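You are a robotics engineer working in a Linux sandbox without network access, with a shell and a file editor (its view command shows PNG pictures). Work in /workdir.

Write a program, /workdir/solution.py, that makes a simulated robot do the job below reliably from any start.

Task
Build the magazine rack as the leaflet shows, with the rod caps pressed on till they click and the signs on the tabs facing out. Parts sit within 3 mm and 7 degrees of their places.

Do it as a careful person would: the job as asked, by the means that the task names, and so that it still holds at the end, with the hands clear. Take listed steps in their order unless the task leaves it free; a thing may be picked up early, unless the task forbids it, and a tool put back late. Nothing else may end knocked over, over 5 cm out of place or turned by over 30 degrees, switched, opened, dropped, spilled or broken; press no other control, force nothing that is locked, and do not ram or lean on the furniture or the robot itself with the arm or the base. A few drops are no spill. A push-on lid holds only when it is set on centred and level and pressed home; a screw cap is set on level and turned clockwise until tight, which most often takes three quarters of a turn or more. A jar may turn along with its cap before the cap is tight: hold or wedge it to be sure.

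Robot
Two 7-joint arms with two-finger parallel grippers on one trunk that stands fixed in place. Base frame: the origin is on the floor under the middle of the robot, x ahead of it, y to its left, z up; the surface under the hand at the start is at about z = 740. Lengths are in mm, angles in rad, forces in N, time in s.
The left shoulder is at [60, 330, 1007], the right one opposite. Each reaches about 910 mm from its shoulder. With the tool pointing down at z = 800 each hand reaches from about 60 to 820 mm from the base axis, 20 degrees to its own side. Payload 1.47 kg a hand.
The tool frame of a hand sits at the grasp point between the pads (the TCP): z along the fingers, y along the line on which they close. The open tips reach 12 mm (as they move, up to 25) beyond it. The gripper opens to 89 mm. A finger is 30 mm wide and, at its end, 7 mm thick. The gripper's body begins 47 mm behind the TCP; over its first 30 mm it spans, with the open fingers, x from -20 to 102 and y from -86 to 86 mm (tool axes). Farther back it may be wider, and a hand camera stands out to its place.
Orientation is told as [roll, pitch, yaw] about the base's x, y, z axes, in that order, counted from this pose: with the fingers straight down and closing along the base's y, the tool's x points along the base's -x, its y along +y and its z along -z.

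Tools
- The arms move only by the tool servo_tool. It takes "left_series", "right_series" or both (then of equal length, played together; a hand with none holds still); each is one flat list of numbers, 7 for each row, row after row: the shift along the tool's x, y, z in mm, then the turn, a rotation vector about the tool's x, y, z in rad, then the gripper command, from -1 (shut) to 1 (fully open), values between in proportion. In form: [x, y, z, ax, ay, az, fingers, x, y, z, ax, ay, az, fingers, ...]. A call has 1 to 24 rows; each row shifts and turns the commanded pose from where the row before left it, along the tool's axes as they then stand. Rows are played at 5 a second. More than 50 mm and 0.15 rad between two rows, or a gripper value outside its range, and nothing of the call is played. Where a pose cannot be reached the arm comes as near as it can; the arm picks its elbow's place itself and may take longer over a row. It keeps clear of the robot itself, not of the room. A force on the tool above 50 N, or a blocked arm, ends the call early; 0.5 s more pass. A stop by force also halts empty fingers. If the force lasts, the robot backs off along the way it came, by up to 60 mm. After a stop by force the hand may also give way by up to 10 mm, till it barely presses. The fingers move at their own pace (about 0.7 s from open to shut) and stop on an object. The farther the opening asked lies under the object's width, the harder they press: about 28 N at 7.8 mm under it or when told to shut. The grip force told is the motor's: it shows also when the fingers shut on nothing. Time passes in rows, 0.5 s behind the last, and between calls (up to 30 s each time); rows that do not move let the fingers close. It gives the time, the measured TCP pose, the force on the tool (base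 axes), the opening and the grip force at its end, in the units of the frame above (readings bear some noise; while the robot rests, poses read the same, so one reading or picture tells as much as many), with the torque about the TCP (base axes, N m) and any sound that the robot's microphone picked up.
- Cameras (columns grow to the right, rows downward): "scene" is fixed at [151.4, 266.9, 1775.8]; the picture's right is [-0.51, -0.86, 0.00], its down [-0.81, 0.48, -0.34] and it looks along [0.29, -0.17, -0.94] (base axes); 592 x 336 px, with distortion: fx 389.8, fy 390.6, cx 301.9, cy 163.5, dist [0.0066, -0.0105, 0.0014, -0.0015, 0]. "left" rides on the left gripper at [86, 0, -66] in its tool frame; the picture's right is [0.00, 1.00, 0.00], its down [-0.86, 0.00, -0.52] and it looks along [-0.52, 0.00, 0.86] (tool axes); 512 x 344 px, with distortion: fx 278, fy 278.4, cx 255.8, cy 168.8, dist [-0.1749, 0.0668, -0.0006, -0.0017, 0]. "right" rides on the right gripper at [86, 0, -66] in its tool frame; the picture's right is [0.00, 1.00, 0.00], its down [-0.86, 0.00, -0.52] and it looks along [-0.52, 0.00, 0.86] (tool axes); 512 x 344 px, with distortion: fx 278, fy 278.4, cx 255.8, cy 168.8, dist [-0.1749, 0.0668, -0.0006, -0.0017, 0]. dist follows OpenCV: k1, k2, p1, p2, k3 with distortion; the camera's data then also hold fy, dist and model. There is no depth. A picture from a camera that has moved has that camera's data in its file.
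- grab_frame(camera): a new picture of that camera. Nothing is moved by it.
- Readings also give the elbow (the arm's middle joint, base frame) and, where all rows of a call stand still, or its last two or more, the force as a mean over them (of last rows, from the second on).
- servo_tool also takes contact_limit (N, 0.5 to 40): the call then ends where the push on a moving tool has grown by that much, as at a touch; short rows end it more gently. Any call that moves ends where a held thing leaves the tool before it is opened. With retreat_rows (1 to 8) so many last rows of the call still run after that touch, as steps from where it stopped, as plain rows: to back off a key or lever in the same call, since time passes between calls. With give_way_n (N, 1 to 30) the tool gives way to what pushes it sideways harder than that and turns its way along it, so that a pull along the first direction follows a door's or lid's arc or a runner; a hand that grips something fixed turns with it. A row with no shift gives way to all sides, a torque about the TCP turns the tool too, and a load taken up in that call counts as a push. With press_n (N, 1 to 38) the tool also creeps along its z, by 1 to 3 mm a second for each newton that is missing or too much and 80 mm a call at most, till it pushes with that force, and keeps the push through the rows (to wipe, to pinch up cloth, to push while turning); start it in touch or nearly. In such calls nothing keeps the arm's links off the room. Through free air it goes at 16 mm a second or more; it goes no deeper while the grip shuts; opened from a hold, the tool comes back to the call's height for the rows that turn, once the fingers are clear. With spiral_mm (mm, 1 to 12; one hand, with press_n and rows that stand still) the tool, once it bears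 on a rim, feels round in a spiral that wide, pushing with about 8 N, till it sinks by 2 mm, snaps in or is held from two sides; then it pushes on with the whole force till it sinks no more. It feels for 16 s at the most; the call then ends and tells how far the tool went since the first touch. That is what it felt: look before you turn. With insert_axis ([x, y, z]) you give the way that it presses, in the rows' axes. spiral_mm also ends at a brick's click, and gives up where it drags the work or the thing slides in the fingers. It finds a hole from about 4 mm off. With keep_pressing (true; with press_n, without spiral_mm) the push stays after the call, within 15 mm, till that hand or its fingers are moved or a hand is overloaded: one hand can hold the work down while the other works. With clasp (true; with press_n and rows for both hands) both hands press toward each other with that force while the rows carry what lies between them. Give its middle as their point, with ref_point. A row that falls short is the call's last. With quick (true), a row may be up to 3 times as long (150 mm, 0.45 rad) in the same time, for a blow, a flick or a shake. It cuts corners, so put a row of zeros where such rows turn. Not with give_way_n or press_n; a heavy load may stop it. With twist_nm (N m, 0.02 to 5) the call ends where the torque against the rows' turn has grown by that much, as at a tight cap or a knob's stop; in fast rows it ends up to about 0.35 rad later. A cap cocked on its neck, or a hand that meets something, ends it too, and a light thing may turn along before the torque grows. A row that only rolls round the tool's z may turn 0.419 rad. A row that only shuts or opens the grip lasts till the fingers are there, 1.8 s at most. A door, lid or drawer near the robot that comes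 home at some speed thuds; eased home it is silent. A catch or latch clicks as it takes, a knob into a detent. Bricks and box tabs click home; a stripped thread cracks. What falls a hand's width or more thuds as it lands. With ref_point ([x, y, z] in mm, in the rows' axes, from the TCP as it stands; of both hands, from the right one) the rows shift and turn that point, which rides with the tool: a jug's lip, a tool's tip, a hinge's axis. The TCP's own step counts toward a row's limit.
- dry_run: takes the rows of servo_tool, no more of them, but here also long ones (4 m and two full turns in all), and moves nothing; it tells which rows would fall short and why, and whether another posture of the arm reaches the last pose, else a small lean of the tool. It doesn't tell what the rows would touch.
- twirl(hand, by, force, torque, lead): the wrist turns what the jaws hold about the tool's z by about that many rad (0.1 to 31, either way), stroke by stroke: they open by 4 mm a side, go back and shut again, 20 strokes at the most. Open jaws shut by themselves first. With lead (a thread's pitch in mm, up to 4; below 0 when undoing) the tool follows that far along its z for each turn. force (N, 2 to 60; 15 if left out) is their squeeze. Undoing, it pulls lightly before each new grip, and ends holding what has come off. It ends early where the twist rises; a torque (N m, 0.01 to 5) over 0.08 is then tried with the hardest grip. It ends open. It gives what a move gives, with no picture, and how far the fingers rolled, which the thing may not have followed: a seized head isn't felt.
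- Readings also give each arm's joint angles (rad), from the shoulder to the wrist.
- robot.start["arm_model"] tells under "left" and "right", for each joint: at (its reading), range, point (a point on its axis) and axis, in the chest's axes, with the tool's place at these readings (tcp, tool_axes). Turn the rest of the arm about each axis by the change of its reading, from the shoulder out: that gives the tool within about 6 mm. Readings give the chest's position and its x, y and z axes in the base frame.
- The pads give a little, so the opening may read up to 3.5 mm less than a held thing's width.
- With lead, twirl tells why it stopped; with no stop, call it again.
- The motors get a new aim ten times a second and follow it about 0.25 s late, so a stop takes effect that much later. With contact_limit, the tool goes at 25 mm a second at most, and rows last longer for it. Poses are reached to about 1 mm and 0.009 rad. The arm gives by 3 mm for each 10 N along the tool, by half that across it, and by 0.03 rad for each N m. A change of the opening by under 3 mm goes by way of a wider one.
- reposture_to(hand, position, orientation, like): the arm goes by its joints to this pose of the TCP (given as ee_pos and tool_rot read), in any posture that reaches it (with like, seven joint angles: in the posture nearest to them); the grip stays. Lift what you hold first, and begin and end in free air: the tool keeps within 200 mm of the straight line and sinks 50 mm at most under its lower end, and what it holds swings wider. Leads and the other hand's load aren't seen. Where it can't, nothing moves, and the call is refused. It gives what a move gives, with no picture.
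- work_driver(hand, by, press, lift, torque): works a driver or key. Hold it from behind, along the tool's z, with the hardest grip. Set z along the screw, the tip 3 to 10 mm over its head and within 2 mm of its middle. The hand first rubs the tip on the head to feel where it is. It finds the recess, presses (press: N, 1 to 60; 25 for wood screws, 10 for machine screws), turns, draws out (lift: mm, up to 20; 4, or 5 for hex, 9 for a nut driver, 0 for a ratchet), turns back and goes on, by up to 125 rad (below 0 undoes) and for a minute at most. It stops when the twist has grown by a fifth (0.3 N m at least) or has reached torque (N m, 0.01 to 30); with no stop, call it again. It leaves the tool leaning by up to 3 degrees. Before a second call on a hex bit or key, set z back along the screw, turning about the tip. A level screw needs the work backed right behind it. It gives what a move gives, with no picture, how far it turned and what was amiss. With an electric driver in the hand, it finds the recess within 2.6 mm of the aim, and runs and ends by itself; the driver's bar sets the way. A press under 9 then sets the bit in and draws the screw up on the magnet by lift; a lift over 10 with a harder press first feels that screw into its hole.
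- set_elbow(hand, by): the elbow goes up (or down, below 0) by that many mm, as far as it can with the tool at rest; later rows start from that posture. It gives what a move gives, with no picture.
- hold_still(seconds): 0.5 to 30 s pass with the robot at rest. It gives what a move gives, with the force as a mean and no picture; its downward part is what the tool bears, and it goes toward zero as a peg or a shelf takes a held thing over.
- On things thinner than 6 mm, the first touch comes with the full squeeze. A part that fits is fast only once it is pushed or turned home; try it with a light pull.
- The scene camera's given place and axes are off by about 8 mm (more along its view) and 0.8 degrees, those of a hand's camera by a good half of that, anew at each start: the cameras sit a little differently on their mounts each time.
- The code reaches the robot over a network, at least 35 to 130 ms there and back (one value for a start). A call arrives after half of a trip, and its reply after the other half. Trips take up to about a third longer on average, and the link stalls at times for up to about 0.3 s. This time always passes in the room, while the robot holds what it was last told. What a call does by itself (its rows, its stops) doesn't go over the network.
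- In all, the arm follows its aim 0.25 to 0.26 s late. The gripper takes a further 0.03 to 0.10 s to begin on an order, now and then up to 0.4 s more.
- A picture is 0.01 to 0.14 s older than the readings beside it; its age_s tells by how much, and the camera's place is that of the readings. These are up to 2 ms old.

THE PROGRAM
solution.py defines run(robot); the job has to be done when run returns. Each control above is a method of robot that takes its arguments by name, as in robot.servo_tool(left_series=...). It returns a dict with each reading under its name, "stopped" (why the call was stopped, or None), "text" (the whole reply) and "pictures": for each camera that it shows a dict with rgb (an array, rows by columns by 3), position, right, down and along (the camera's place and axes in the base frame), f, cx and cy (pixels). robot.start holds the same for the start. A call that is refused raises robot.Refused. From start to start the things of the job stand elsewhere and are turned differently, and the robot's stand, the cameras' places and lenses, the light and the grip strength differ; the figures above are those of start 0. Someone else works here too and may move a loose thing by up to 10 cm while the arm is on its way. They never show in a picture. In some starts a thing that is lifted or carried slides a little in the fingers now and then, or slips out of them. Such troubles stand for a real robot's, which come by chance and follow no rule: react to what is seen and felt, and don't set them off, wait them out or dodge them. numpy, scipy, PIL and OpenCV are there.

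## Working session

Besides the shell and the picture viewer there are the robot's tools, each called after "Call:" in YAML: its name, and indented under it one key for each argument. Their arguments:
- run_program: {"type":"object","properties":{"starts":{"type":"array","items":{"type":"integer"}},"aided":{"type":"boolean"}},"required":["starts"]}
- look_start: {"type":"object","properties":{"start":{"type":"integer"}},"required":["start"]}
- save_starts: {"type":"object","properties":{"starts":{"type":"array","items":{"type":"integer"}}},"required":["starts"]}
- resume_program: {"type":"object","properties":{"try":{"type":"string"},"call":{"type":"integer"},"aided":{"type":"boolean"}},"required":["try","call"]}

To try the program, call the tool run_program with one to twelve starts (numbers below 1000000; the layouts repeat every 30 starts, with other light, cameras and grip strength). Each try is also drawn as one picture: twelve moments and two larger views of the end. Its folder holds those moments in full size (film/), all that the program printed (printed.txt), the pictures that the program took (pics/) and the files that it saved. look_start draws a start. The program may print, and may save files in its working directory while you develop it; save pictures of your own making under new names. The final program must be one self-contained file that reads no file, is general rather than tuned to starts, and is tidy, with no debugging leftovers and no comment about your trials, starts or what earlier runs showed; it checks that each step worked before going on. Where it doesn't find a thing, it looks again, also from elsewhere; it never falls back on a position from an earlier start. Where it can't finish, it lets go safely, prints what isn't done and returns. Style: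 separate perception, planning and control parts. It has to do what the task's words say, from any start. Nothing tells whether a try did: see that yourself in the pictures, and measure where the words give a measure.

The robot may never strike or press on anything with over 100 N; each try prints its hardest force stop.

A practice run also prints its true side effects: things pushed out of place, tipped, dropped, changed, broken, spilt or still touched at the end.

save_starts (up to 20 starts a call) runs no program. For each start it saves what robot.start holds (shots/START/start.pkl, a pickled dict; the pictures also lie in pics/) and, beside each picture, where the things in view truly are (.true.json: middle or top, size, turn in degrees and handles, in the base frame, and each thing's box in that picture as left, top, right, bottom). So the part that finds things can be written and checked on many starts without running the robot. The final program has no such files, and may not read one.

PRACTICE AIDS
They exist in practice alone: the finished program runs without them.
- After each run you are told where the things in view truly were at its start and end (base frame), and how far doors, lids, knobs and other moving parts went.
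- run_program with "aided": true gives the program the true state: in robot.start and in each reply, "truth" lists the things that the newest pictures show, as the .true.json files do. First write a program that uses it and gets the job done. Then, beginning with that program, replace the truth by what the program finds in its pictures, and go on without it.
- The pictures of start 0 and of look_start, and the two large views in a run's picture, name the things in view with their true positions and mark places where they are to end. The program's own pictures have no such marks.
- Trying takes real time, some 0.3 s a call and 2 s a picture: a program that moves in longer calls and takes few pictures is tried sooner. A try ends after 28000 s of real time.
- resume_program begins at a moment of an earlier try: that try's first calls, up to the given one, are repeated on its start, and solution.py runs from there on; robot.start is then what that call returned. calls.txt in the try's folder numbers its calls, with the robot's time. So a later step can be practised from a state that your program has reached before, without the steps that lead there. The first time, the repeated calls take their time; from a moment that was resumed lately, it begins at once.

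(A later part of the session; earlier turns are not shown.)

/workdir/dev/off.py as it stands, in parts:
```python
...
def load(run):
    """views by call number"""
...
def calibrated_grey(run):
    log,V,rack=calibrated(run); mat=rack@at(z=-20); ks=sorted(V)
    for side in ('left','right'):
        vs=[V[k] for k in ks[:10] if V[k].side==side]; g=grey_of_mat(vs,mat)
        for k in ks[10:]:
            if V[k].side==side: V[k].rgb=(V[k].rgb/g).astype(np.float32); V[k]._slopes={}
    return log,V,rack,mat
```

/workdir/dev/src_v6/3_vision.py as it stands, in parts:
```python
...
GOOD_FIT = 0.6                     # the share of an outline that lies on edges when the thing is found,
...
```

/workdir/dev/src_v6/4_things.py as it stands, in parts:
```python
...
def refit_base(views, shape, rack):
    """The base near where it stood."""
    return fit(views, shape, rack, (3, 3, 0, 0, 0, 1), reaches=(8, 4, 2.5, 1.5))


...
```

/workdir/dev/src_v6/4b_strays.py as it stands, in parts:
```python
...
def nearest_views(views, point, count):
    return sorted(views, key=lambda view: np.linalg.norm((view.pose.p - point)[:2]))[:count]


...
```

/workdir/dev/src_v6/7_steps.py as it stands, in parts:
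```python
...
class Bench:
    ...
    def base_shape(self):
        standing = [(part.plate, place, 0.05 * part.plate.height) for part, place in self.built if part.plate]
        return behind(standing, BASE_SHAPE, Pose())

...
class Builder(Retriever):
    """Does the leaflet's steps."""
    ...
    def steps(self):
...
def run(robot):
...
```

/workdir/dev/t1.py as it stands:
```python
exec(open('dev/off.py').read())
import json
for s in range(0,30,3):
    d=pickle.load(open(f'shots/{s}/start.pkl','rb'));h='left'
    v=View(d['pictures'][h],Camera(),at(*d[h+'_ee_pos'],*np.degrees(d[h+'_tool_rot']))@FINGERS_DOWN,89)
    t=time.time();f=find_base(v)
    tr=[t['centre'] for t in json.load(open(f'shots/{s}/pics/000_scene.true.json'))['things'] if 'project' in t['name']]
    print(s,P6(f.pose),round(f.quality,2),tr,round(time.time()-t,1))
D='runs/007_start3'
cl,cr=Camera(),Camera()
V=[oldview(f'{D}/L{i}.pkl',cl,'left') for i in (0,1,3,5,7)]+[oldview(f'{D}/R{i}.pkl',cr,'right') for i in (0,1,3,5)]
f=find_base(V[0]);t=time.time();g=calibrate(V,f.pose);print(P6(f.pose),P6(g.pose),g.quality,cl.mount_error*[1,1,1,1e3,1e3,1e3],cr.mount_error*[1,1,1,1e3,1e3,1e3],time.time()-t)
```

```bash
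cd /workdir; sed -n 1,380p src/7_steps.py
```

```text
# ---------------------------------------------------------------------------------------------
# Control: the workplace
# ---------------------------------------------------------------------------------------------

class Bench:
    """Knows the hands, where the rack stands and what is in it."""

    def __init__(self, robot):
        self.link = Link(robot)
        self.left, self.right = self.link.hands
        self.tab_hand = None
        self.rack = self.mat = None
        self.built = []            # the parts in the rack, with their places there
        self.sightings = {}        # by a part's name: where such parts were seen in their holders,
        self.fetched = {}          # and the load that was last taken from there

    def other(self, hand):
        return self.right if hand is self.left else self.left

    def travel(self, hand, target, opening=None, step=40, rest=0):
        """Takes a hand over everything to a pose. Its fingers move only once they are up."""
        corners = [self.rack @ pose for pose in route(self.rack.inv() @ hand.aim, self.rack.inv() @ target)]
        if opening not in (None, hand.opening):
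            if distance(hand.aim, corners[0]) > 5:
                hand.go(corners.pop(0), step=step)
            hand.opening = opening
        hand.go(*corners, step=step, rest=rest)

    def look_from(self, hand, viewpoint_on_rack):
        self.travel(hand, self.rack @ viewpoint_on_rack, opening=None if hand.load else FULL_GAP, rest=2)
        return hand.look()

    def park(self, hand):
        self.travel(hand, self.mat @ at(z=BASE_SIZE[2]) @ PARKING[hand.side])

    # Step 1: the base -------------------------------------------------------------------------

    def survey_base(self):
        for hand in (self.left, self.right):
            hand.go(hand.aim.shifted((0, 0, max(0.0, TABLE_Z + 340 - hand.aim.p[2]))))
        self.right.swing_to(tool_at((400, -400, TABLE_Z + 340), 120))
        overviews = [viewpoint((x, y, MAT_Z), 450, 180, 80) for x, y in ((450, 130), (450, 330), (400, -70))]
        self.left.swing_to(overviews[0])
        for overview in overviews:
            self.left.go(overview)
            views = [self.left.look()]
            self.rack, quality = find_base(views[0])
            if quality > GOOD_FIT:
                break
        else:
            raise Trouble("the base is not to be seen")
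        for hand in (self.left, self.right):
            views += [self.look_from(hand, viewpoint(*sight)) for sight in CALIBRATION_SIGHTS[hand.side]]
            self.rack, quality = calibrate(views, self.rack)
            self.mat = self.rack @ at(z=-BASE_SIZE[2])
            note('cal', P6(self.rack), quality, hand.camera.mount_error * [1, 1, 1, 1e3, 1e3, 1e3])
            if quality < GOOD_FIT:
                raise Trouble("the pictures of the base do not agree")
            hand.camera.grey = grey_of_mat([view for view in views if view.camera is hand.camera], self.mat)
            if hand is self.left:
                self.park(hand)

    def base_shape(self):
        standing = [(part.plate, place, 0.05 * part.plate.height) for part, place in self.built if part.plate]
        return behind(standing, BASE_SHAPE, Pose())

    def follow_base(self, hand, view, noise=0.9):
        """Keeps up with the base, which stands loose. Tells whether the picture showed it about where it was."""
        shape = self.base_shape()
        found = first = refit_base([view], shape, self.rack)
        if found.quality < GOOD_FIT:
            note('base lost', found.quality)
            lookouts = BASE_FROM_FRONT if hand is self.tab_hand else BASE_FROM_RIGHT
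            found = refind_base([self.look_from(hand, lookout) for lookout in lookouts], shape, self.rack)
        note('base', P6(self.rack.inv() @ found.pose)[[0, 1, 5]], round(found.quality, 2))
        if found.quality < GOOD_FIT:
            raise Trouble("the base is not to be seen")
        corners = grid((-130, 130), (-80, 80))
        shift = np.linalg.norm(found.pose @ corners - self.rack @ corners, axis=1).max()
        if shift > noise:
            self.rack = found.pose
        return found is first and shift < 5

    # Taking and leaving parts -----------------------------------------------------------------

    def sight(self, hand, part):
        """Where such a part lies, from an earlier look or a new one."""
        known = self.sightings.setdefault(part.name, [])
        for lookout in part.lookouts:
            if not known:
                known += part.finder([self.look_from(hand, place) for place in lookout], self.mat, part)
        if not known:
            raise Missing(f"no {part.name} is to be seen in its holder")
        return known.pop(0).pose

    def fetch(self, hand, part):
        """Takes a part and lifts it out of its holder, unless the hand has it already."""
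        if hand.load:
            return
        for _ in range(3):
            place = self.sight(hand, part)
            above = (place @ part.grasp).shifted(55 * UP)
            self.travel(hand, above, opening=part.opening, rest=2)
            place, quality = fit([hand.look()], part.at_rest, place, (1.5, 1.5, 0.3, 0, 0, 1))
            note('close', part.name, P6(self.rack.inv() @ place), round(quality, 2))
            if quality > FAIR_FIT and self.grip(hand, part, place):
                hand.load = self.fetched[part.name] = Load(part, squared_by_pads(part, hand.pose.inv() @ place), place)
                self.learn_sign(hand)
                hand.go(hand.aim.shifted(25 * UP), step=10)
                return
            hand.go(above)
            self.sightings[part.name].clear()
        raise Missing(f"the {part.name} could not be taken from its holder")

    def learn_sign(self, hand):
        if hand.load.part.plate is TAB and hand.load.sign is None:
            view = hand.look()
            hand.load.sign = sign_pattern(view, [view.tool @ hand.load.held])[0]

    def grip(self, hand, part, place):
        """Shuts the fingers on a part; a little higher, if they catch on its holder."""
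        grasp = place @ part.grasp
        hand.close_in(grasp.shifted(28 * UP), UP, (12,))
        if hand.feel(grasp, limit=5, step=4):
            note('grip blocked', P6(grasp.inv() @ hand.pose))
            return False
        for lift in (0, 1, 2):
            if lift:
                hand.go(grasp.shifted(lift * UP))
            hand.open_to(0)
            note('grip', lift, hand.gap, P6(grasp.inv() @ hand.pose))
            if hand.holds(part):
                return True
            hand.open_to(part.opening)
        return False

    def measure_load(self, hand, view):
        """Finds how the part lies between the fingers. Tells whether the picture showed it."""
        load, tool = hand.load, view.tool if view.camera is hand.camera else hand.pose
        guess = tool @ load.held
        found = find_carried(view, load.part, guess) if load.sign is None else follow_sign(view, load.sign, guess)
        note('held', P6(guess.inv() @ found.pose), round(found.quality, 2))
        if found.quality > FAIR_FIT:
            load.held = tool.inv() @ found.pose
        return found.quality > FAIR_FIT

    def release(self, hand, opening=None):
        """Lets a standing part settle between barely opened fingers before they leave it."""
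        hand.open_to(hand.load.part.width + 3.5, rest=4)
        hand.load = None
        if opening:
            hand.open_to(opening)
        hand.go(hand.aim.shifted(35 * UP), step=10)

    def leave(self, hand):
        """Lets go of a rod's head or of a cap."""
        hand.load = None
        hand.open_to(ROD_PART.opening)
        hand.go(hand.aim @ at(z=-50), step=15)


# ---------------------------------------------------------------------------------------------
# Control: getting back a part that is out of its place
# ---------------------------------------------------------------------------------------------

class Retriever(Bench):
    """Looks for parts that have fallen or been moved, and gets them into the hand that needs them."""

    def way_for(self, hand, target):
        return high_way(hand.side, hand.aim, target, hand.load_points(), self.rack.p[2] + FREE_HEIGHT)

    def retreat(self, hand):
        if distance(hand.aim, RETREATS[hand.side]) > 80:
            hand.go(*self.way_for(hand, RETREATS[hand.side]))

    def survey(self):
        """Pictures of the whole project board."""
        rows = [(hand, SURVEYS[hand.side]) for hand in self.link.hands]
        views = []
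        for hand, viewpoints in rows + [(self.tab_hand, FRONT_SURVEY)] * bool(self.tab_hand):
            self.retreat(self.other(hand))
            hand.go(*self.way_for(hand, self.rack @ viewpoints[0]))
            views += [self.look_from(hand, place) for place in viewpoints]
        found = refit_base(nearest_views(views, self.rack @ (-80, 0, 0), 4), self.base_shape(), self.rack)
        note('survey base', P6(self.rack.inv() @ found.pose)[[0, 1, 5]], round(found.quality, 2))
        if found.quality > GOOD_FIT:
            self.rack = found.pose
        return views

    def get_back(self, worker, part, place, missing):
        """Sees to it that a lost part is in its holder or in the worker's hand, unless it is in its place.

        Tells whether it is in its place.
        """
        self.sightings.clear()
        if self.right.holds(ROD_PART):
            self.leave(self.right)
        for hand in self.link.hands:
            hand.go(self.way_for(hand, hand.aim)[0], step=20)
        tried = []
        for _ in range(6):
            things, strays = take_stock(self.survey(), self.mat, self.rack, self.built, part if missing else None)
            poses = [pose for kind, pose in strays if kind is part]
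            note('strays', [(kind.name, P6(self.mat.inv() @ pose).tolist()) for kind, pose in strays])
            placed = any(is_in_place(part, self.rack.inv() @ pose, place) for pose in poses)
            if placed or not poses or self.recover(worker, Scene(self.mat, self.rack, things), part, poses, tried):
                self.retreat(self.other(worker))
                worker.go(*self.way_for(worker, self.rack @ RESUMING["tabs" if part.plate is TAB else worker.side]))
                return placed
        raise Trouble(f"the {part.name} could not be got back")

    def recover(self, worker, scene, part, poses, tried):
        """One try at a stray part, in a way not tried yet. Tells whether the worker has it in its usual grasp."""
        options = [(*option, pose) for pose in poses for option in ranked_picks(scene, part, pose, worker.side)]
        for cost, side, pick, pose in sorted(options, key=lambda option: option[0]):
            hand, tool = getattr(self, side), pose @ pick.tool
            way = self.way_for(hand, tool @ at(z=-STANDOFF)) + [tool @ at(z=-STANDOFF), tool]
            if all(np.abs(tool.step_to(old) / (8, 8, 8, 0.2, 0.2, 0.2)).max() > 1 for old in tried) and hand.reaches(way):
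                note('pick', side, round(cost, 1), 'grasp', P6(pick.grasp @ FINGERS_DOWN), 'open', round(pick.opening), 'axis', tool.axes[:, 2], 'at', (self.mat.inv() @ tool.p).round())
                tried.append(tool)
                self.retreat(self.other(hand))
                return self.pick_up(hand, part, pose, pick) and self.pass_on(hand, worker, scene, part, pick)
        raise Trouble(f"the {part.name} lies where the fingers cannot get at it")

    def pick_up(self, hand, part, pose, pick):
        """Takes a stray part and lifts it free. Tells whether it is held."""
        tool = pose @ pick.tool
        before = tool @ at(z=-STANDOFF)
        hand.opening = pick.opening
        hand.go(*self.way_for(hand, before))
        if hand.feel(before, limit=6, step=8):
            note('pick blocked early', P6(before.inv() @ hand.pose))
            return False
        hand.close_in(tool @ at(z=-25), -tool.axes[:, 2], (10,))
        met = hand.feel(tool @ at(z=4 * pick.grounded), limit=4, step=2)
        note('pick in', met, P6(tool.inv() @ hand.pose), hand.reading('wrist_force'))
        if pick.grounded:
            tool = hand.aim @ at(z=hand.aim.step_to(hand.pose)[2] - 2.2)
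            hand.go(tool)
        hand.open_to(0, rest=4)
        held = at(z=hand.pose.step_to(tool)[2]) @ pick.grasp.inv()
        note('pick shut', hand.gap, hand.reading('wrist_force'))
        scoop = np.radians(angle_between(pick.tool.axes[:, 2], pick.grasp.axes[:, 2]))
        if hand.gap > pick.width - 3.5:
            stopped = hand.feel(hand.aim.shifted((25 + 150 * np.sin(scoop)) * UP), limit=15, step=5)
            note('pick lifted', stopped, hand.gap, hand.reading('wrist_force'), hand.reading('torque'))
            if hand.holds(pick):
                hand.load = Load(part._replace(width=pick.width, opening=pick.opening), held)
                return True
            if hand.gap > pick.width:
                hand.feel(tool, limit=5, step=5)
        hand.open_to(pick.opening)
        hand.feel(hand.aim @ at(z=-STANDOFF), limit=10, step=5)
        return False

    def pass_on(self, hand, worker, scene, part, pick):
        """Brings a part from hand to hand into the worker's usual grasp. Tells whether it got there."""
        while not (hand is worker and usual_hold(part, hand.load.held.inv())):
            pick = self.hand_over(hand, passing_takes(part, pick) if hand is worker else final_takes(part, pick))
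            if not pick:
                self.lay_down(hand, scene.free_spot())
                return False
            hand = self.other(hand)
        load = self.fetched.get(part.name) or Load(part, None)
        load.held, hand.load = usual_hold(part, hand.load.held.inv()), load
        self.learn_sign(hand)
        return True

    def hand_over(self, giver, takes):
        """The other hand takes the load over in one of the ways given. Gives that way, if it did."""
        taker, load = self.other(giver), giver.load
        point = (400, self.rack.p[1] - 200, self.rack.p[2] + 310)
        for take, yaw in product(takes, (0, -25, 25, -50, 50)):
            grasps = {giver.side: load.held.inv(), taker.side: take.grasp}
            way = self.way_for(giver, meeting_place(grasps["left"], grasps["right"], point, yaw) @ load.held.inv())
            tool = way[-1] @ load.held @ take.grasp
            coming = self.way_for(taker, tool @ at(z=-80))
            if all(abs(attitude_of(hand.side, pose)[2]) < 160 for hand, pose in ((giver, way[-1]), (taker, tool))):
                if giver.reaches(way) and taker.reaches([*coming, tool]):
                    break
        else:
            return None
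        note('handover', giver.side, yaw, P6(take.grasp @ FINGERS_DOWN), P6(way[-1] @ FINGERS_DOWN), P6(tool @ FINGERS_DOWN))
        giver.go(*way, step=30, rest=2)
        taker.opening = take.opening
        taker.go(*coming)
        tool = giver.load_pose @ take.grasp
        taker.close_in(tool @ at(z=-32), -tool.axes[:, 2], (24, 12))
        met = taker.feel(tool, limit=4, step=3)
        taker.open_to(0, rest=4)
        note('taken', met, P6(tool.inv() @ taker.pose), taker.gap, taker.reading('wrist_force'), taker.reading('torque'))
        keeper, leaver, opening = taker, giver, load.part.width + 16
        if taker.holds(take):
            taker.load = Load(load.part._replace(width=take.width), taker.pose.inv() @ tool @ take.grasp.inv())
            giver.load = None
        else:
            keeper, leaver, opening = giver, taker, take.opening
        leaver.open_to(opening, rest=4)
        leaver.go(leaver.aim @ at(z=-80), step=15)
        self.retreat(leaver)
        return take if keeper is taker else None

    def lay_down(self, hand, spot):
        """Sets the load down on the project board."""
        upright = tool_at(spot, 180)
        over = upright.shifted((8 + spot[2] - (upright @ hand.load_points())[:, 2].min()) * UP)
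        hand.go(*self.way_for(hand, over), over.shifted(25 * UP), step=30)
        hand.feel(over.shifted(-10 * UP), limit=3, step=2)
        self.release(hand, hand.load.part.opening)


# ---------------------------------------------------------------------------------------------
# The job, step by step
# ---------------------------------------------------------------------------------------------

class Step(NamedTuple):
    name: str
    action: Callable
    part: Part = None              # the part that it adds to the rack,
    place: Pose = None             # its place there,
    finish: Callable = None        # and what is left to do once it is in that place


class Builder(Retriever):
    """Does the leaflet's steps."""

    # Steps 2, 3 and 6: flat parts into slots --------------------------------------------------

    def dip_corner(self, hand, plate, slot, unsure):
        """Feels for the slot with a lower corner of the tilted plate. Gives where across it went in, if it did.

        A stop on the rim tells the corner's true height, which corrects its place along the unsure direction.
        """
        def corner():
            return slot.inv() @ hand.load_pose @ (-plate.length / 2, 0, 0)

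        misses = []
        for _ in range(8):
            across = next_try(misses)
            over, dipped = (hand.bringing(tilted_in(slot, plate, plate.inset, across, lift, plate.tilt))
                            for lift in (DIP + 2.5, 0))
            hand.close_in(over, UP, () if misses else (8, 4))
            blocked = hand.feel(dipped, limit=3, step=0.7)
            note('peck', round(across, 2), blocked, corner().round(2), hand.reading('wrist_force'))
            if not blocked or corner()[2] < 1.7 - DIP:
                return across
            error = corner()[2] + PRESSED_IN
            if abs(error) > 2.5:
                break
            if not misses:
                hand.load.held = hand.pose.inv() @ hand.load_pose.shifted(-error * unsure / unsure[2])
            misses.append(corner()[1])
        return None

    def enter_slot(self, hand, plate, slot, unsure=UP):
        """Dips one corner into the slot, slides it to the slot's end and lowers the other. Tells whether it is in."""
        across = self.dip_corner(hand, plate, slot, unsure)
        if across is None:
            return False
        wall = hand.feel(hand.bringing(tilted_in(slot, plate, -2, across, 0, plate.tilt)), limit=3, step=0.7)
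        inset = (slot.inv() @ hand.aim @ hand.load.held @ (-plate.length / 2, 0, DIP))[0] + plate.length / 2
        note('wall', wall, round(inset, 2), hand.reading('wrist_force'))
        lift = -1 - plate.last_tilt / 3.5
        for slack in (0, 0.6):
            hand.feel(hand.bringing(tilted_in(slot, plate, inset + slack, across, lift, plate.last_tilt)), limit=6, step=1.2)
            note('level', P6(slot.inv() @ hand.load_pose), hand.reading('wrist_force'), hand.reading('torque'))
            if (slot.inv() @ hand.load_pose @ (plate.length / 2, 0, 0))[2] > -1.4:
                return False
        return True

    def inspect_board(self):
        """Shows the carried board to the right camera."""
        hand = self.left
        shown = hand.bringing(self.rack @ INSPECTION)
        hand.go(hand.aim.shifted(UP * (shown.p[2] - hand.aim.p[2])), shown, step=30, rest=2)
        view = self.look_from(self.right, INSPECTOR)
        self.follow_base(self.right, view)
        seen = self.measure_load(hand, view)
        hand.load.held = squared_by_pads(hand.load.part, hand.load.held)
        return seen
```

```bash
cd /workdir; sed -n 381,720p src/7_steps.py; cat dev/hook.py; cat dev/n.sh
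```

```text
    def grip_afresh(self, hand, plate, place):
        """Stands a board that has slid in the fingers on the base and grips it again."""
        hand.go(hand.bringing(place @ at(z=10)))
        if hand.feel(hand.bringing(place @ at(z=-8)), limit=4, step=1.5):
            hand.open_to(plate.thickness + 4, rest=4)
            hand.feel(place @ hand.load.part.grasp, limit=6, step=4)
            hand.open_to(0)
            hand.load.held = squared_by_pads(hand.load.part, hand.pose.inv() @ place)
            note('afresh', P6(hand.load.part.grasp @ hand.load.held), hand.gap)
        hand.go(hand.aim.shifted(25 * UP), step=10)

    def set_board(self, part, index):
        hand, plate = self.left, part.plate
        self.travel(self.right, self.rack @ INSPECTOR)
        self.fetch(hand, part)
        for _ in range(4):
            if not self.inspect_board():
                continue
            slot = self.rack @ board_slot(index)
            hand.go(*(hand.bringing(slot @ at(z=height)) for height in (DIVIDER.height + 5, 25)), step=30)
            if abs(plate.height - (hand.load.held.inv() @ (0, 0, tip_reach(0)))[2] - BOARD_DEPTH) > DEPTH_SLACK:
                self.grip_afresh(hand, plate, slot @ at(y=-10))
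            if self.enter_slot(hand, plate, slot):
                hand.feel(hand.aim.shifted(-12 * UP), limit=10, step=1.2)
                note('seated', P6(slot.inv() @ hand.load_pose), hand.reading('wrist_force'), hand.reading('torque'))
                if (slot.inv() @ hand.load_pose).p[2] < 2.7 - SLOT_DEPTH:
                    self.release(hand, part.opening)
                    return
        raise Trouble(f"the {part.name} does not go into its slot")

    def choose_tab_hand(self):
        """The tabs are set from the robot's side, by the arm that has more room there."""
        self.park(self.left)
        self.park(self.right)
        self.tab_hand = self.left if self.rack.p[1] < 135 else self.right
        if self.tab_hand is self.left:
            self.right.go(tool_at((450, -600, TABLE_Z + 340), 90))
        self.tab_hand.swing_to(self.rack @ tool_at((-60, -150, 310), 0))

    def set_tab(self, part, index):
        if not self.tab_hand:
            self.choose_tab_hand()
        hand = self.tab_hand
        self.fetch(hand, part)
        for attempt in range(5):
            hover = hand.bringing(self.rack @ tab_slot(index) @ at(z=DIP + 10 + 3 * attempt))
            self.carry_tab(hover)
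            view = hand.look()
            if self.measure_load(hand, view) and self.follow_base(hand, view, noise=0):
                if self.enter_slot(hand, TAB, self.rack @ tab_slot(index), unsure=hand.load_pose.p - view.pose.p):
                    return self.release(hand)
        raise Trouble(f"the {part.name} does not go into its slot")

    def carry_tab(self, target):
        hand = self.tab_hand
        if distance(hand.aim, target) < 40:
            hand.go(hand.aim.shifted(12 * UP), target, step=10, rest=2)
        else:
            hand.go(*(self.rack @ pose for pose in lane(*(self.rack.inv() @ pose for pose in (hand.aim, target)))),
                    step=25, rest=2)

    def secure_tab(self, part, index):
        if not self.press_tab(index):
            raise Lost(f"the {part.name} has not stayed in its slot")
        if index and not self.press_tab(index - 1):
            raise Trouble("the tab beside it has left its slot")

    def press_tab(self, index):
        """Pushes a tab home with the shut fingers. The height at which they stop tells whether it is there."""
        hand = self.tab_hand
        on_top = self.rack @ tab_slot(index) @ pinch((0, 6, TAB.height - SLOT_DEPTH), -90, 13, 0, 1.4)
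        hand.opening = 0
        hand.go(on_top.shifted(22 * UP), on_top.shifted(12 * UP), step=15, rest=2)
        for limit in (5, 10, 15):
            met = hand.feel(on_top.shifted(-7 * UP), limit=limit, step=1.2)
            too_high = hand.pose.p[2] - on_top.p[2]
            note('pressed', index, met, (hand.pose.p - on_top.p).round(2), hand.reading('wrist_force'))
            if too_high < 1.3:
                break
        hand.go(on_top.shifted(22 * UP), step=15)
        if too_high > 2.5:
            raise Trouble("a tab is jammed in its slot")
        return too_high > -3

    # Step 4: the rods -------------------------------------------------------------------------

    def thread_rod(self, end):
        hand = self.right
        self.park(self.left)
        if not hand.load:
            self.follow_base(hand, self.look_from(hand, WATCH_POST))
        self.fetch(hand, ROD_PART)
        place = self.rack @ rod_place(end)
        before = place @ at(y=-ROD_LENGTH - 15)
        hand.go(hand.bringing(before @ at(y=-30)), hand.bringing(before), step=30, rest=2)
        for _ in range(5):
            if self.measure_load(hand, hand.look()):
                hand.close_in(hand.bringing(before @ at(y=10)), -place.axes[:, 1], (10, 5))
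                if self.push_rod(place):
                    hand.load = None
                    self.straighten_boards(end)
                    self.leave(hand)
                    return
            hand.go(hand.bringing(before), step=10, rest=2)
        raise Trouble("the rod does not go through the boards")

    def push_rod(self, place):
        """Tells whether the rod went through. Once two boards guide it, the hand gives way to them."""
        hand = self.right
        if hand.feel(hand.bringing(place @ at(y=-135)), limit=6, step=5):
            note('rod blocked', P6(place.inv() @ hand.load_pose), hand.reading('wrist_force'), hand.reading('torque'))
            return False
        for _ in range(4):
            hand.feel(hand.bringing(place @ at(y=-1)), limit=6, step=5, give_way_n=1)
            note('rod', P6(place.inv() @ hand.load_pose), hand.reading('wrist_force'), hand.reading('torque'))
            if (place.inv() @ hand.load_pose).p[1] > -5:
                return True
            hand.go(hand.aim.shifted(-12 * place.axes[:, 1]), step=6)
        return False

    def take_rod(self, end):
        """Grips a rod that lies in the rack by its head and brings it to its place. Gives that place."""
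        hand = self.right
        for lookout in (WATCH_POST, WATCH_POST.shifted((40 * end, -40, 0))):
            view = self.look_from(hand, lookout)
            self.follow_base(hand, view)
            head = find_along([view], HEAD_END, self.rack @ rod_place(end) @ at(z=-0.7), 16)
            note('head', P6((self.rack @ rod_place(end)).inv() @ head.pose), round(head.quality, 2))
            if head.quality > GOOD_FIT:
                break
        else:
            raise Trouble("the rod's head is not to be seen")
        place = self.rack @ rod_place(end) @ at(y=-1)
        grasp = place @ at(y=place.step_to(head.pose)[1]) @ ROD_PART.grasp
        self.travel(hand, grasp @ at(z=-60), opening=ROD_PART.opening)
        hand.go(grasp @ at(z=-30))
        if not hand.feel(grasp, limit=5, step=5):
            hand.open_to(0)
        if not hand.holds(ROD_PART):
            raise Trouble("the rod's head could not be gripped")
        hand.go(place @ ROD_PART.grasp, step=3)
        return place

    # Step 5: the caps -------------------------------------------------------------------------

    def fit_cap(self, end):
        """The left hand presses a cap on while the right one backs the rod."""
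        hand, backer = self.left, self.right
        self.park(backer)
        self.fetch(hand, CAP_PART)
        self.travel(hand, hand.bringing(cap_place(self.rack @ rod_place(end)) @ at(y=60)), step=35)
        rod = self.take_rod(end)
        before = cap_place(rod) @ at(y=45)
        hand.go(hand.bringing(before), step=10, rest=2)
        for _ in range(4):
            if self.measure_load(hand, hand.look()) and self.press_cap(rod):
                self.leave(hand)
                backer.go(rod @ ROD_PART.grasp, step=3)
                self.straighten_boards(end)
                self.leave(backer)
                return
            hand.go(hand.bringing(before), step=10, rest=2)
            backer.go(rod @ ROD_PART.grasp, step=3)
        raise Trouble("the cap does not click")

    def press_cap(self, rod):
        """Presses the cap on, and rocks it if it is home but askew. Tells whether it clicked."""
        hand, backer = self.left, self.right
        place, outward = cap_place(rod), rod.axes[:, 1]
        hand.close_in(hand.bringing(place @ at(y=20)), outward, (12, 6))
        self.link.sounds = ""
        met = hand.feel(hand.bringing(place @ at(y=2)), limit=8, step=1.5)
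        for _ in range(10):
            note(met, P6(place.inv() @ hand.load_pose), hand.reading('wrist_force'), backer.reading('wrist_force'), (rod.inv() @ backer.pose @ ROD_PART.grasp.inv()).p, self.link.sounds)
            if "snap" in self.link.sounds or outward @ hand.reading("wrist_force") > 8:
                break
            self.link.together({hand: hand.aim.shifted(-1.5 * outward), backer: backer.aim.shifted(1.5 * outward)}, 2)
        pressed = hand.aim @ hand.load.held @ at(y=CAP_BORE_DEPTH / 2)
        for roll in (-4, 4, -8, 8, 0):
            if "snap" not in self.link.sounds:
                self.link.together({hand: hand.bringing(pressed @ at(roll=roll) @ at(y=-CAP_BORE_DEPTH / 2))}, 4)
                note('rock', roll, hand.reading('wrist_force'), self.link.sounds)
        return "snap" in self.link.sounds

    # Setting the rack straight ----------------------------------------------------------------

    def leans(self, views):
        """For each board that is to be seen: how far its top lies to the left of its slot, its plate and its place."""
        leans = []
        for part, place in self.built:
            if part.is_board:
                found = find_along(views, part.at_rest, self.rack @ place, 19)
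                if found.quality > FAIR_FIT:
                    leans.append(((self.rack @ place).step_to(found.pose)[1], part.plate, self.rack @ place))
        note('  leans', [round(float(a), 1) for a, *_ in leans])
        return sorted(leans, key=lambda lean: -abs(lean[0]))

    def straighten_boards(self, end):
        """Stands up the boards that a rod has dragged along, while the right hand still holds that rod."""
        for _ in range(10):
            leans = self.leans([self.look_from(self.left, TOP_VIEW)])
            if not leans or abs(leans[0][0]) < 2.8:
                break
            self.straighten(*leans[0], -45 * end)
        self.park(self.left)

    def straighten(self, lean, plate, place, x):
        """Takes a board's top loosely between the fingers and brings it over its slot."""
        hand, top = self.left, place @ at(x, z=plate.height)
        grasp = pinch((0, 0, 0), 180, 0, plate.thickness, 10)
        self.travel(hand, top @ at(y=lean, z=25) @ grasp, opening=20)
        if not hand.feel(top @ at(y=lean) @ grasp, limit=4, step=4):
            hand.open_to(plate.thickness + 3.5)
            hand.go(top @ at(y=-1.5 * np.sign(lean)) @ grasp, step=2, rest=2)
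            hand.open_to(18)
        hand.go(hand.aim.shifted(25 * UP), step=10)

    def rod_offset(self, end, from_left, from_right):
        """How far a rod lies from its place; None if its head or its cap is not to be seen."""
        rod = self.rack @ rod_place(end) @ at(z=-0.7)
        head = find_along([from_right], HEAD_END, rod, 16)
        cap = find_along([from_left], CAP_END, cap_place(rod), 16)
        note('  rod', end, P6(rod.inv() @ head.pose)[:3], round(head.quality, 2), P6(cap_place(rod).inv() @ cap.pose)[:3], round(cap.quality, 2))
        if min(head.quality, cap.quality) < FAIR_FIT or abs(cap_place(head.pose).step_to(cap.pose)[1]) > 3:
            return None
        return abs(rod.step_to(head.pose)[1] + 0.6)

    def true_up(self):
        """Checks the boards, rods and caps, and sets them straight if they are not."""
        for aside in (0, -30, 20, -50, 0, -30):
            self.follow_base(self.right, self.look_from(self.right, WATCH_POST))
            self.park(self.right)
            views = [self.look_from(self.left, place.shifted((aside, 0, 0))) for place in (LEFT_VIEW, RIGHT_VIEW)]
            self.park(self.left)
            leans = self.leans(views)
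            offsets = {end: self.rod_offset(end, *views) for end in (-1, 1)}
            if None in offsets.values() or len(leans) < DIVIDER_PART.count + END_BOARD_PART.count:
                continue
            end = max(offsets, key=offsets.get)
            if offsets[end] < 1.6 and abs(leans[0][0]) < 3.5:
                return
            self.take_rod(end)
            self.straighten_boards(end)
            self.leave(self.right)
        raise Trouble("the boards, rods and caps are not all to be seen in their places")

    # The whole job ----------------------------------------------------------------------------

    def steps(self):
        def boards(part, slots):
            return [Step(f"{part.name} {k + 1}", partial(self.set_board, part, slot), part, seated(board_slot(slot)))
                    for k, slot in enumerate(slots)]

        ends = {"near": -1, "far": 1}
        return [Step("finding the base", self.survey_base),
                *boards(DIVIDER_PART, DIVIDER_SLOTS),
                *boards(END_BOARD_PART, END_BOARD_SLOTS),
                *(Step(f"{name} rod", partial(self.thread_rod, end), ROD_PART, rod_place(end))
                  for name, end in ends.items()),
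                *(Step(f"{name} cap", partial(self.fit_cap, end), CAP_PART, cap_place(rod_place(end)))
                  for name, end in ends.items()),
                Step("setting the boards straight", self.true_up),
                *(Step(part.name, partial(self.set_tab, part, k), part, seated(tab_slot(k)),
                       partial(self.secure_tab, part, k)) for k, part in enumerate(TAB_PARTS))]

    def carry_out(self, step):
        """Does a step. If its part goes astray, it gets it back and begins anew."""
        loss = None
        for _ in range(6):
            worker = self.tab_hand or (self.right if step.part is ROD_PART else self.left)
            try:
                if not (loss and self.get_back(worker, step.part, step.place, isinstance(loss, Missing))):
                    step.action()
                if step.finish:
                    step.finish()
                if step.part:
                    self.built.append((step.part, step.place))
                return
            except Lost as error:
                print(f"Looking again, since {error}.")
                note(f"Looking again, since {error}")
                loss = error
        raise loss

    def put_back(self, hand):
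        """Returns a load to where it was taken. One that is caught in the rack is left there."""
        load = hand.load
        if not hand.feel(hand.aim.shifted(20 * UP), limit=8, step=4):
            home = hand.bringing(load.home)
            high = max(hand.aim.p[2], home.p[2] + END_BOARD.height + 25 if load.part.is_board else 0)
            hand.go(hand.aim.shifted((high - hand.aim.p[2]) * UP))
            self.travel(hand, home.shifted((high - home.p[2]) * UP))
            for across in (0, 1.5, -1.5):
                hand.go((home @ at(y=across)).shifted(35 * UP))
                hand.feel((home @ at(y=across)).shifted(-2 * UP), limit=5, step=2)
                if hand.pose.p[2] - home.p[2] < 5:
                    break
        self.release(hand, load.part.opening)

    def stand_clear(self):
        """Lets go of everything safely and lifts both hands."""
        for hand in (self.left, self.right):
            try:
                if hand.holds(ROD_PART) and not (hand.load and clear_of_rack(hand.load.part, self.rack.inv() @ hand.load_pose)):
                    self.leave(hand)
                elif hand.load and hand.load.home:
                    self.put_back(hand)
                elif hand.load:
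                    self.lay_down(hand, self.mat @ (0, -265, 0))
                hand.go(hand.aim.shifted(max(0.0, MAT_Z + BASE_SIZE[2] + OVER_ALL - hand.aim.p[2]) * UP))
            except Trouble as trouble:
                print(f"The {hand.side} hand is not clear, since {trouble}")


def run(robot):
    builder = Builder(robot)
    steps = builder.steps()
    steps = dev_steps(builder)
    for count, step in enumerate(steps):
        note('=====', step.name)
        try:
            builder.carry_out(step)
        except Trouble as trouble:
            print(f"Stopped at: {step.name}, since {trouble}.")
            note(f"Stopped at: {step.name}, since {trouble}.")
            print("Not done:", ", ".join(left.name for left in steps[count:]))
            break
    else:
        print("The rack is built.")
    builder.stand_clear()


# ===== development hooks =====
import pickle as _pk, sys as _sys
np.set_printoptions(precision=2, suppress=True, linewidth=200)
def P6(p): return np.r_[p.p, Rotation.from_matrix(p.axes).as_euler('xyz', degrees=True)].round(2)
_LOG = []
class _Spy:
    def __init__(s, r):
        s.old = []; s._r = r; s.start = r.start; s.Refused = r.Refused; s.f = open('trace.txt', 'w')
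        if 'FROM' in globals():
            _LOG.extend(_pk.load(open(f'/workdir/runs/{FROM[0]}/log.pk', 'rb'))[:FROM[1] + 1]); s.start = {}
            for o in _LOG:
                if not isinstance(o[2], str): s.start.update(o[2])
        else: _LOG.append(('start', {}, s.start))
    def __getattr__(s, n):
        def call(**k):
            if len(_LOG) < len(s.old):
                o = s.old[len(_LOG)]; assert o[0] == n, ('replay differs', len(_LOG), o[0], n)
                _LOG.append(o)
                if isinstance(o[2], str): raise s.Refused(o[2])
                return o[2]
            try: rep = getattr(s._r, n)(**k)
            except s.Refused as e:
                _LOG.append((n, k, str(e))); print(len(_LOG) - 1, n, 'REFUSED', e, file=s.f, flush=True); raise
            _LOG.append((n, k, rep))
            hs = [h for h in ('left', 'right') if h + '_series' in k or k.get('hand') == h]
            o = {a: b for a, b in k.items() if 'series' not in a and a not in ('position', 'orientation', 'like', 'hand')}
            line = f"{len(_LOG)-1} {n[:5]} {o or ''}"
            for h in hs:
                if h + '_ee_pos' in rep:
                    line += f" t{rep['time_s']} {h[0]} n{len(k.get(h+'_series',[]))//7} {rep[h+'_ee_pos']} {np.degrees(rep[h+'_tool_rot']).round(1)} F{rep[h+'_wrist_force']} T{rep[h+'_torque']} g{rep[h+'_finger_gap']} e{rep[h+'_elbow'][2]:.0f}"
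            ex = [l for l in rep.get('text', '').split('\n') if not l.startswith(('left_', 'right_', 'chest', 'time_s', 'taken', 'left joints', 'right joints'))]
            print(line, *ex, file=s.f, flush=True)
            return rep
        return call
def note(*a):
    print(f'[{len(_LOG)-1}]', *a, file=_NOTES, flush=True)
_NOTES = open('notes.txt', 'w') if 'OFFLINE' not in globals() else _sys.stdout
_run = run
def run(robot):
    try: _run(_Spy(robot))
    finally: _pk.dump(_LOG, open('log.pk', 'wb'))
def dev_steps(b):
    steps = b.steps()
    if 'ONLY' in globals(): steps = [s for s in steps if any(k in s[0] for k in ONLY)]
    if 'FROM' not in globals(): return steps
    rd = {}; V = []
    for n, k, r in _LOG:
        if isinstance(r, str): continue
        rd.update(r)
        if n == 'grab_frame' and len(V) < 10:
            h = k['camera']; V.append(View(r['pictures'][h], getattr(b, h).camera, at(*rd[h+'_ee_pos'], *np.degrees(rd[h+'_tool_rot'])) @ FINGERS_DOWN, rd[h+'_finger_gap']))
    b.rack = calibrate(V, find_base(V[0]).pose).pose
    b.mat = b.rack @ at(z=-20)
    for h in (b.left, b.right): h.camera.grey = grey_of_mat([v for v in V if v.camera is h.camera], b.mat)
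    k = [s.name for s in steps].index(FROM[2])
    b.built = [(s.part, s.place) for s in steps[:k] if s.part]
    if any(p.plate is TAB for p, _ in b.built) or (len(FROM) > 3 and 'tab' in FROM[2]): b.tab_hand = b.left if b.rack.p[1] < 135 else b.right
    for h in (b.left, b.right): h.opening = 0 if h.reading('finger_force') > 10 else h.gap
    if 'EXTRA' in globals(): return [Step('extra', lambda: EXTRA(b))]
    if len(FROM) > 3:
        first = steps[k]; once = []
        def act():
            if not once: once.append(1); raise Lost('resumed')
            first.action()
        steps[k] = first._replace(action=act)
    return steps[k:]
if 'DROP' in globals():
    import random as _random
    _play = Link.play; _D = {}
    def _dplay(self, moves, **o):
        if not _D: _D.update(r=_random.Random(str(self.robot.start['pictures']['left']['position']) + str(DROP.get('seed', 0))), loads={})
        for hand, stations in moves.items():
            if hand.load and hand.load.home and not hand.opening and any(k in hand.load.part.name for k in DROP['parts']):
                if hand.load not in _D['loads']:
                    _D['loads'][hand.load] = _D['r'].randint(*DROP['rows']) if _D['r'].random() < DROP['p'] else -1
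                k = _D['loads'][hand.load]
                if k >= 0:
                    _D['loads'][hand.load] -= len(stations)
                    if k < len(stations):
                        _play(self, {hand: stations[:k + 1]}, **o)
                        note('DROP', hand.load.part.name, P6(hand.load_pose))
                        g = 2 * (hand.load.part.width + 6) / FULL_GAP - 1
                        self.call('servo_tool', **{hand.side + '_series': [0, 0, 0, 0, 0, 0, g] * 3})
                        hand.check_load(f'({hand.side} hand): the held thing left')
        return _play(self, moves, **o)
    Link.play = _dplay
#!/bin/bash
# compact notes of the recoveries
for r in "$@"; do echo "######## $r"; awk '/=====/{print;on=0;next} /DROP|Looking/{on=1} on&&!/cand|carried|peck|\] wall|\] level|\] base /{ if($2=="stray"){ if($(NF-2)+0>0.45 || $NF+0>0.45) print } else print}' runs/$r/notes.txt | sed 's/  */ /g' | cut -c1-${W:-190}; done
```

```bash
cd /workdir; cat dev/off.py; echo ------; cat /tmp/t1.py; echo ------; cat /tmp/t2.py; ls runs | tail -14; grep -c "survey base" runs/03[12]*/notes.txt
```

```text
# offline helpers
import glob,pickle,sys,time,os
exec(''.join(open(f).read() for f in sorted(glob.glob('/workdir/src/[1-9]*.py'))))
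np.set_printoptions(precision=2,suppress=True,linewidth=200)
def P6(p): return np.r_[p.p,Rotation.from_matrix(p.axes).as_euler('xyz',degrees=True)].round(2)
def oldview(f,cam,h):
    p=pickle.load(open(f,'rb'));r=p['read']
    return View(p,cam,at(*r[h+'_ee_pos'],*np.degrees(r[h+'_tool_rot']))@FINGERS_DOWN,r[h+'_finger_gap'])
def draw(v,items=(),s=2,gam=.7,crop=None,label=''):
    im=(255*(np.clip(v.rgb,0,255)/255)**gam).astype(np.uint8)[...,::-1].copy(); im[v.free==0,0]=90
    im=cv2.resize(im,None,fx=s,fy=s,interpolation=cv2.INTER_CUBIC);allp=[]
    for k,(sh,po) in enumerate(items):
        px=v.project(sh.placed(po,v).points);allp.append(px)
        for u in ((px+.5)*s-.5): cv2.circle(im,(int(u[0]*16),int(u[1]*16)),12,[(0,255,0),(255,255,0),(255,0,255)][k%3],-1,cv2.LINE_AA,4)
    if crop and allp:
        a=np.concatenate(allp);lo=np.maximum(a.min(0)-crop,0)*s;hi=(a.max(0)+crop)*s; im=im[int(lo[1]):int(hi[1]),int(lo[0]):int(hi[0])].copy()
    if im.size==0: im=np.zeros((20,20,3),np.uint8)
    cv2.putText(im,str(label),(2,12),0,.45,(0,255,255))
    return im
def pack(ims,cols,f='/tmp/a.png'):
    R=[]
    for k in range(0,len(ims),cols):
        r=ims[k:k+cols];h=max(i.shape[0] for i in r); R.append(np.hstack([np.pad(i,((0,h-i.shape[0]),(0,4),(0,0))) for i in r]))
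    w=max(i.shape[1] for i in R); cv2.imwrite(f,np.vstack([np.pad(i,((0,4),(0,w-i.shape[1]),(0,0))) for i in R]))
def load(run):
    """views by call number"""
    log=pickle.load(open(f'/workdir/runs/{run}/log.pk','rb')); cams={'left':Camera(),'right':Camera()}; rd={}; V={}
    for i,(n,k,r) in enumerate(log):
        if isinstance(r,str): continue
        rd.update(r)
        if n=='grab_frame' and k['camera']!='scene':
            h=k['camera']; V[i]=View(r['pictures'][h],cams[h],at(*rd[h+'_ee_pos'],*np.degrees(rd[h+'_tool_rot']))@FINGERS_DOWN,rd[h+'_finger_gap']); V[i].side=h; V[i].gap=rd[h+'_finger_gap']
    for v in V.values(): v.update()
    return log,V
def note(*a): print(*a)

def calibrated(run):
    log,V=load(run); ks=sorted(V)[:10]; vs=[V[k] for k in ks]
    rack=calibrate(vs,find_base(vs[0]).pose).pose
    for v in V.values(): v.update(); v.free=v._free_of_fingers(v.gap)
    return log,V,rack
ALLB={**{k:DIVIDER for k in (-1,0,1)},**{k:END_BOARD for k in (-2,2)}}
def calibrated_grey(run):
    log,V,rack=calibrated(run); mat=rack@at(z=-20); ks=sorted(V)
    for side in ('left','right'):
        vs=[V[k] for k in ks[:10] if V[k].side==side]; g=grey_of_mat(vs,mat)
        for k in ks[10:]:
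            if V[k].side==side: V[k].rgb=(V[k].rgb/g).astype(np.float32); V[k]._slopes={}
    return log,V,rack,mat
------
exec(open('dev/off.py').read())
import re
from multiprocessing import Pool
def one(s):
    out=[]
    global note
    note=lambda *a: out.append(' '.join(map(str,a))) if 'cand' not in a[0] and a[2]>.42 else 0
    run=f'031_start{s}'; log,V,rack,mat=calibrated_grey(run)
    N=open(f'runs/{run}/notes.txt').read(); lost=int(re.search(r'\[(\d+)\] LOST',N)[1]); n=N.count('=====')-2
    order=[(DIVIDER_PART,k) for k in DIVIDER_SLOTS]+[(END_BOARD_PART,k) for k in END_BOARD_SLOTS]
    views=[V[k] for k in sorted(V) if k>lost]
    things=[(p,rack@board_slot(k)@at(z=-10)) for p,k in order[:n]]
    L=[leaning(nearest_views(views,q.p,3),p,q) for p,q in things]; out.append('leans '+str([l and P6(l)[3] for l in L])); things=[(p,l) for (p,q),l in zip(things,L) if l]
    t=time.time()
    for part in KIT:
        left=part.count-sum(p is part for p,_ in things)
        c=(0,260,0) if part.is_board else (0,-260,0)
        f=part.finder(nearest_views(views,mat@c,3),mat,part)
        if part.is_board: out.append(f'{part.name} left {left} found {[(P6(mat.inv()@x.pose)[[0,1,5]].round().tolist(),round(float(x.quality),2)) for x in f]}')
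        things+=[(part,x.pose) for x in f[:left]]
    t1=time.time(); scene=Scene(mat,rack,things); part=order[n][0]
    f=find_stray_board(views,scene,part); out.append(f'time {t1-t:.1f} {time.time()-t1:.1f} best {f.quality:.2f} {P6(mat.inv()@f.pose) if f.pose else None}')
    im=[draw(v,[(part.whole,f.pose)],s=1,label=s) for v in nearest_views(views,f.pose.p,1)] if f.pose else []
    return f'== {s}\n'+'\n'.join(out),im
R=Pool(2).map(one,[0,1,2,3,4,6,7,10])
for t,_ in R: print(t)
pack(sum((i for _,i in R),[]),3)
------
exec(open('dev/off.py').read())
rack=at(465,60,769); mat=rack@at(z=-20)
def rest(skip=()):
    T=[(DIVIDER_PART,mat@at(y=y)) for y in (163,259,355)]+[(END_BOARD_PART,mat@at(y=y)) for y in (211,307)]
    T+=[(ROD_PART,mat@at(x,-350,18)) for x in (50,120)]+[(CAP_PART,mat@at(-25,y,11)) for y in (-311,-230)]
    T+=[(p,mat@at(-110,y,0,yaw=90)) for p,y in zip(TAB_PARTS,(-291,-165,-354,-228))]
    return [t for k,t in enumerate(T) if k not in skip]
def slot(k,lean=0): return (END_BOARD_PART if abs(k)==2 else DIVIDER_PART, rack@board_slot(k)@at(z=-10,roll=lean))
full=[slot(k) for k in range(-2,3)]
cases={'0':(DIVIDER_PART,(12,38,21.4,-81,0,0),rest([1])),
 '2':(END_BOARD_PART,(12.8,85.8,19.2,23.8,0,0),rest(range(5))+[slot(1,7),slot(0),slot(-1),slot(-2)]),
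 '3':(END_BOARD_PART,(9.8,-91.3,37.3,90.6,3.8,2),rest(range(4))+[slot(1),slot(0),slot(-1)]),
 'flat on base':(DIVIDER_PART,(12,0,23,90,0,0),rest([1])),
 'flat on forks':(END_BOARD_PART,(5,150,15,-90,0,0),rest(range(5))+[slot(1),slot(0),slot(-1),slot(-2)]),
 'tab mat':(TAB_PARTS[0],(-140,-200,2,90,0,70),rest(list(range(10)))+full),
 'tab mat2':(TAB_PARTS[0],(-60,-250,2,-90,0,20),rest(list(range(10)))+full),
 'tab gap':(TAB_PARTS[0],(-134,21,22,90,0,90),rest(list(range(10)))+full),
 'tab strip':(TAB_PARTS[0],(-128,21,22,90,0,-90),rest(list(range(10)))+full),
 'rod':(ROD_PART,(10,-330,11,-2,0,10),rest([5])),
 'cap':(CAP_PART,(10,-270,11,0,40,50),rest([7])),}
for n,(part,p,T) in cases.items():
    t=time.time(); pose=mat@at(*p); sc=Scene(mat,rack,T+[(part,pose)])
    R=ranked_picks(sc,part,pose,'right' if part is ROD_PART else 'left'); print(n,len(R),f'{time.time()-t:.1f}s')
    for c,side,k in R[:3]:
        tl=pose@k.tool; print('   ',round(c,1),side,'grasp',P6(k.grasp@FINGERS_DOWN).round(),'open',round(k.opening),'axis',tl.axes[:,2],'at',(mat.inv()@tl.p).round(),'w',round(attitude_of(side,tl)[2]),'room',round(room_to_come(sc,tl,k.opening),1),len(final_takes(part,k)))
029_start22
030_start22
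031_start0
031_start1
031_start10
031_start2
031_start3
031_start4
031_start6
031_start7
032_start0
032_start2
032_start3
032_start6
runs/031_start0/notes.txt:0
runs/031_start1/notes.txt:0
runs/031_start10/notes.txt:0
runs/031_start2/notes.txt:0
runs/031_start3/notes.txt:0
runs/031_start4/notes.txt:0
runs/031_start6/notes.txt:0
runs/031_start7/notes.txt:0
runs/032_start0/notes.txt:3
runs/032_start2/notes.txt:9
runs/032_start3/notes.txt:4
runs/032_start6/notes.txt:8
```

```bash
cd /workdir; mkdir -p dev/surv; cat > dev/mksurv.py <<'EOF'
# python3 dev/mksurv.py run... : caches the surveys of runs
exec(open('/workdir/dev/off.py').read())
import re
from multiprocessing import Pool
def one(run):
    log,V,rack,mat=calibrated_grey(run); N=open(f'runs/{run}/notes.txt').read().split('\n'); step=None; out=[]; R=rack; last=0
    for l in N:
        m=re.match(r'\[(\d+)\] (.*)',l)
        if not m: continue
        c,t=int(m[1]),m[2]
        if t.startswith('====='): step=t[6:]
        ks=None
        if t.startswith('survey base'):
            ks=[k for k in sorted(V) if k<=c][-(18 if 'tab' in step else 11):]
        if t.startswith('LOST'): ks=[k for k in sorted(V) if k>c]
        if ks:
            vs=[V[k] for k in ks]
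            for v in vs: v._slopes={}; v.rgb=v.rgb.astype(np.float16)
            pickle.dump((vs,rack,mat,step),open(f'dev/surv/{run}_{c}.pk','wb')); out.append(f'{run}_{c} {step} {len(vs)}')
    return out
for o in Pool(2).map(one,sys.argv[1:]): print(*o,sep='; ')
EOF
cat >> dev/off.py <<'EOF'
def survey(name):
    vs,rack,mat,step=pickle.load(open(f'/workdir/dev/surv/{name}.pk','rb'))
    for v in vs: v.rgb=v.rgb.astype(np.float32)
    b=Builder.__new__(Builder); S=b.steps(); k=[s.name for s in S].index(step); b.built=[(s.part,s.place) for s in S[:k] if s.part]
    f=refit_base(nearest_views(vs,rack@(-80,0,0),4),b.base_shape(),rack)
    return vs,mat,(f.pose if f.quality>GOOD_FIT else rack),b.built,S[k]
EOF
time python3 dev/mksurv.py 031_start{0,1,2,3,4,6,7,10} 032_start{0,2,3,6}; du -sh dev/surv; df -h /workdir | tail -1
```

```text
031_start0_50 divider 1 7
031_start1_74 divider 2 7
031_start2_158 end board 2 7
031_start3_126 end board 1 7
031_start4_43 divider 1 6
031_start6_74 divider 2 7
031_start7_72 divider 2 7
031_start10_157 end board 2 6
032_start0_78 divider 1 11; 032_start0_160 divider 2 11; 032_start0_208 divider 2 11
032_start2_78 divider 1 11; 032_start2_126 divider 2 11; 032_start2_174 divider 2 11; 032_start2_222 divider 2 11; 032_start2_266 divider 2 11; 032_start2_307 divider 2 11; 032_start2_346 divider 2 11; 032_start2_384 divider 2 11; 032_start2_422 divider 2 11
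032_start3_78 divider 1 11; 032_start3_126 divider 2 11; 032_start3_164 divider 2 11; 032_start3_260 divider 3 11
032_start6_71 divider 1 11; 032_start6_135 divider 1 11; 032_start6_172 divider 1 11; 032_start6_280 divider 3 11; 032_start6_323 divider 3 11; 032_start6_366 divider 3 11; 032_start6_409 divider 3 11; 032_start6_452 divider 3 11
375M	dev/surv
/dev/vda        252G  5.2G   77G   7% /
real	0m37.325s
user	1m7.747s
sys	0m3.689s
```

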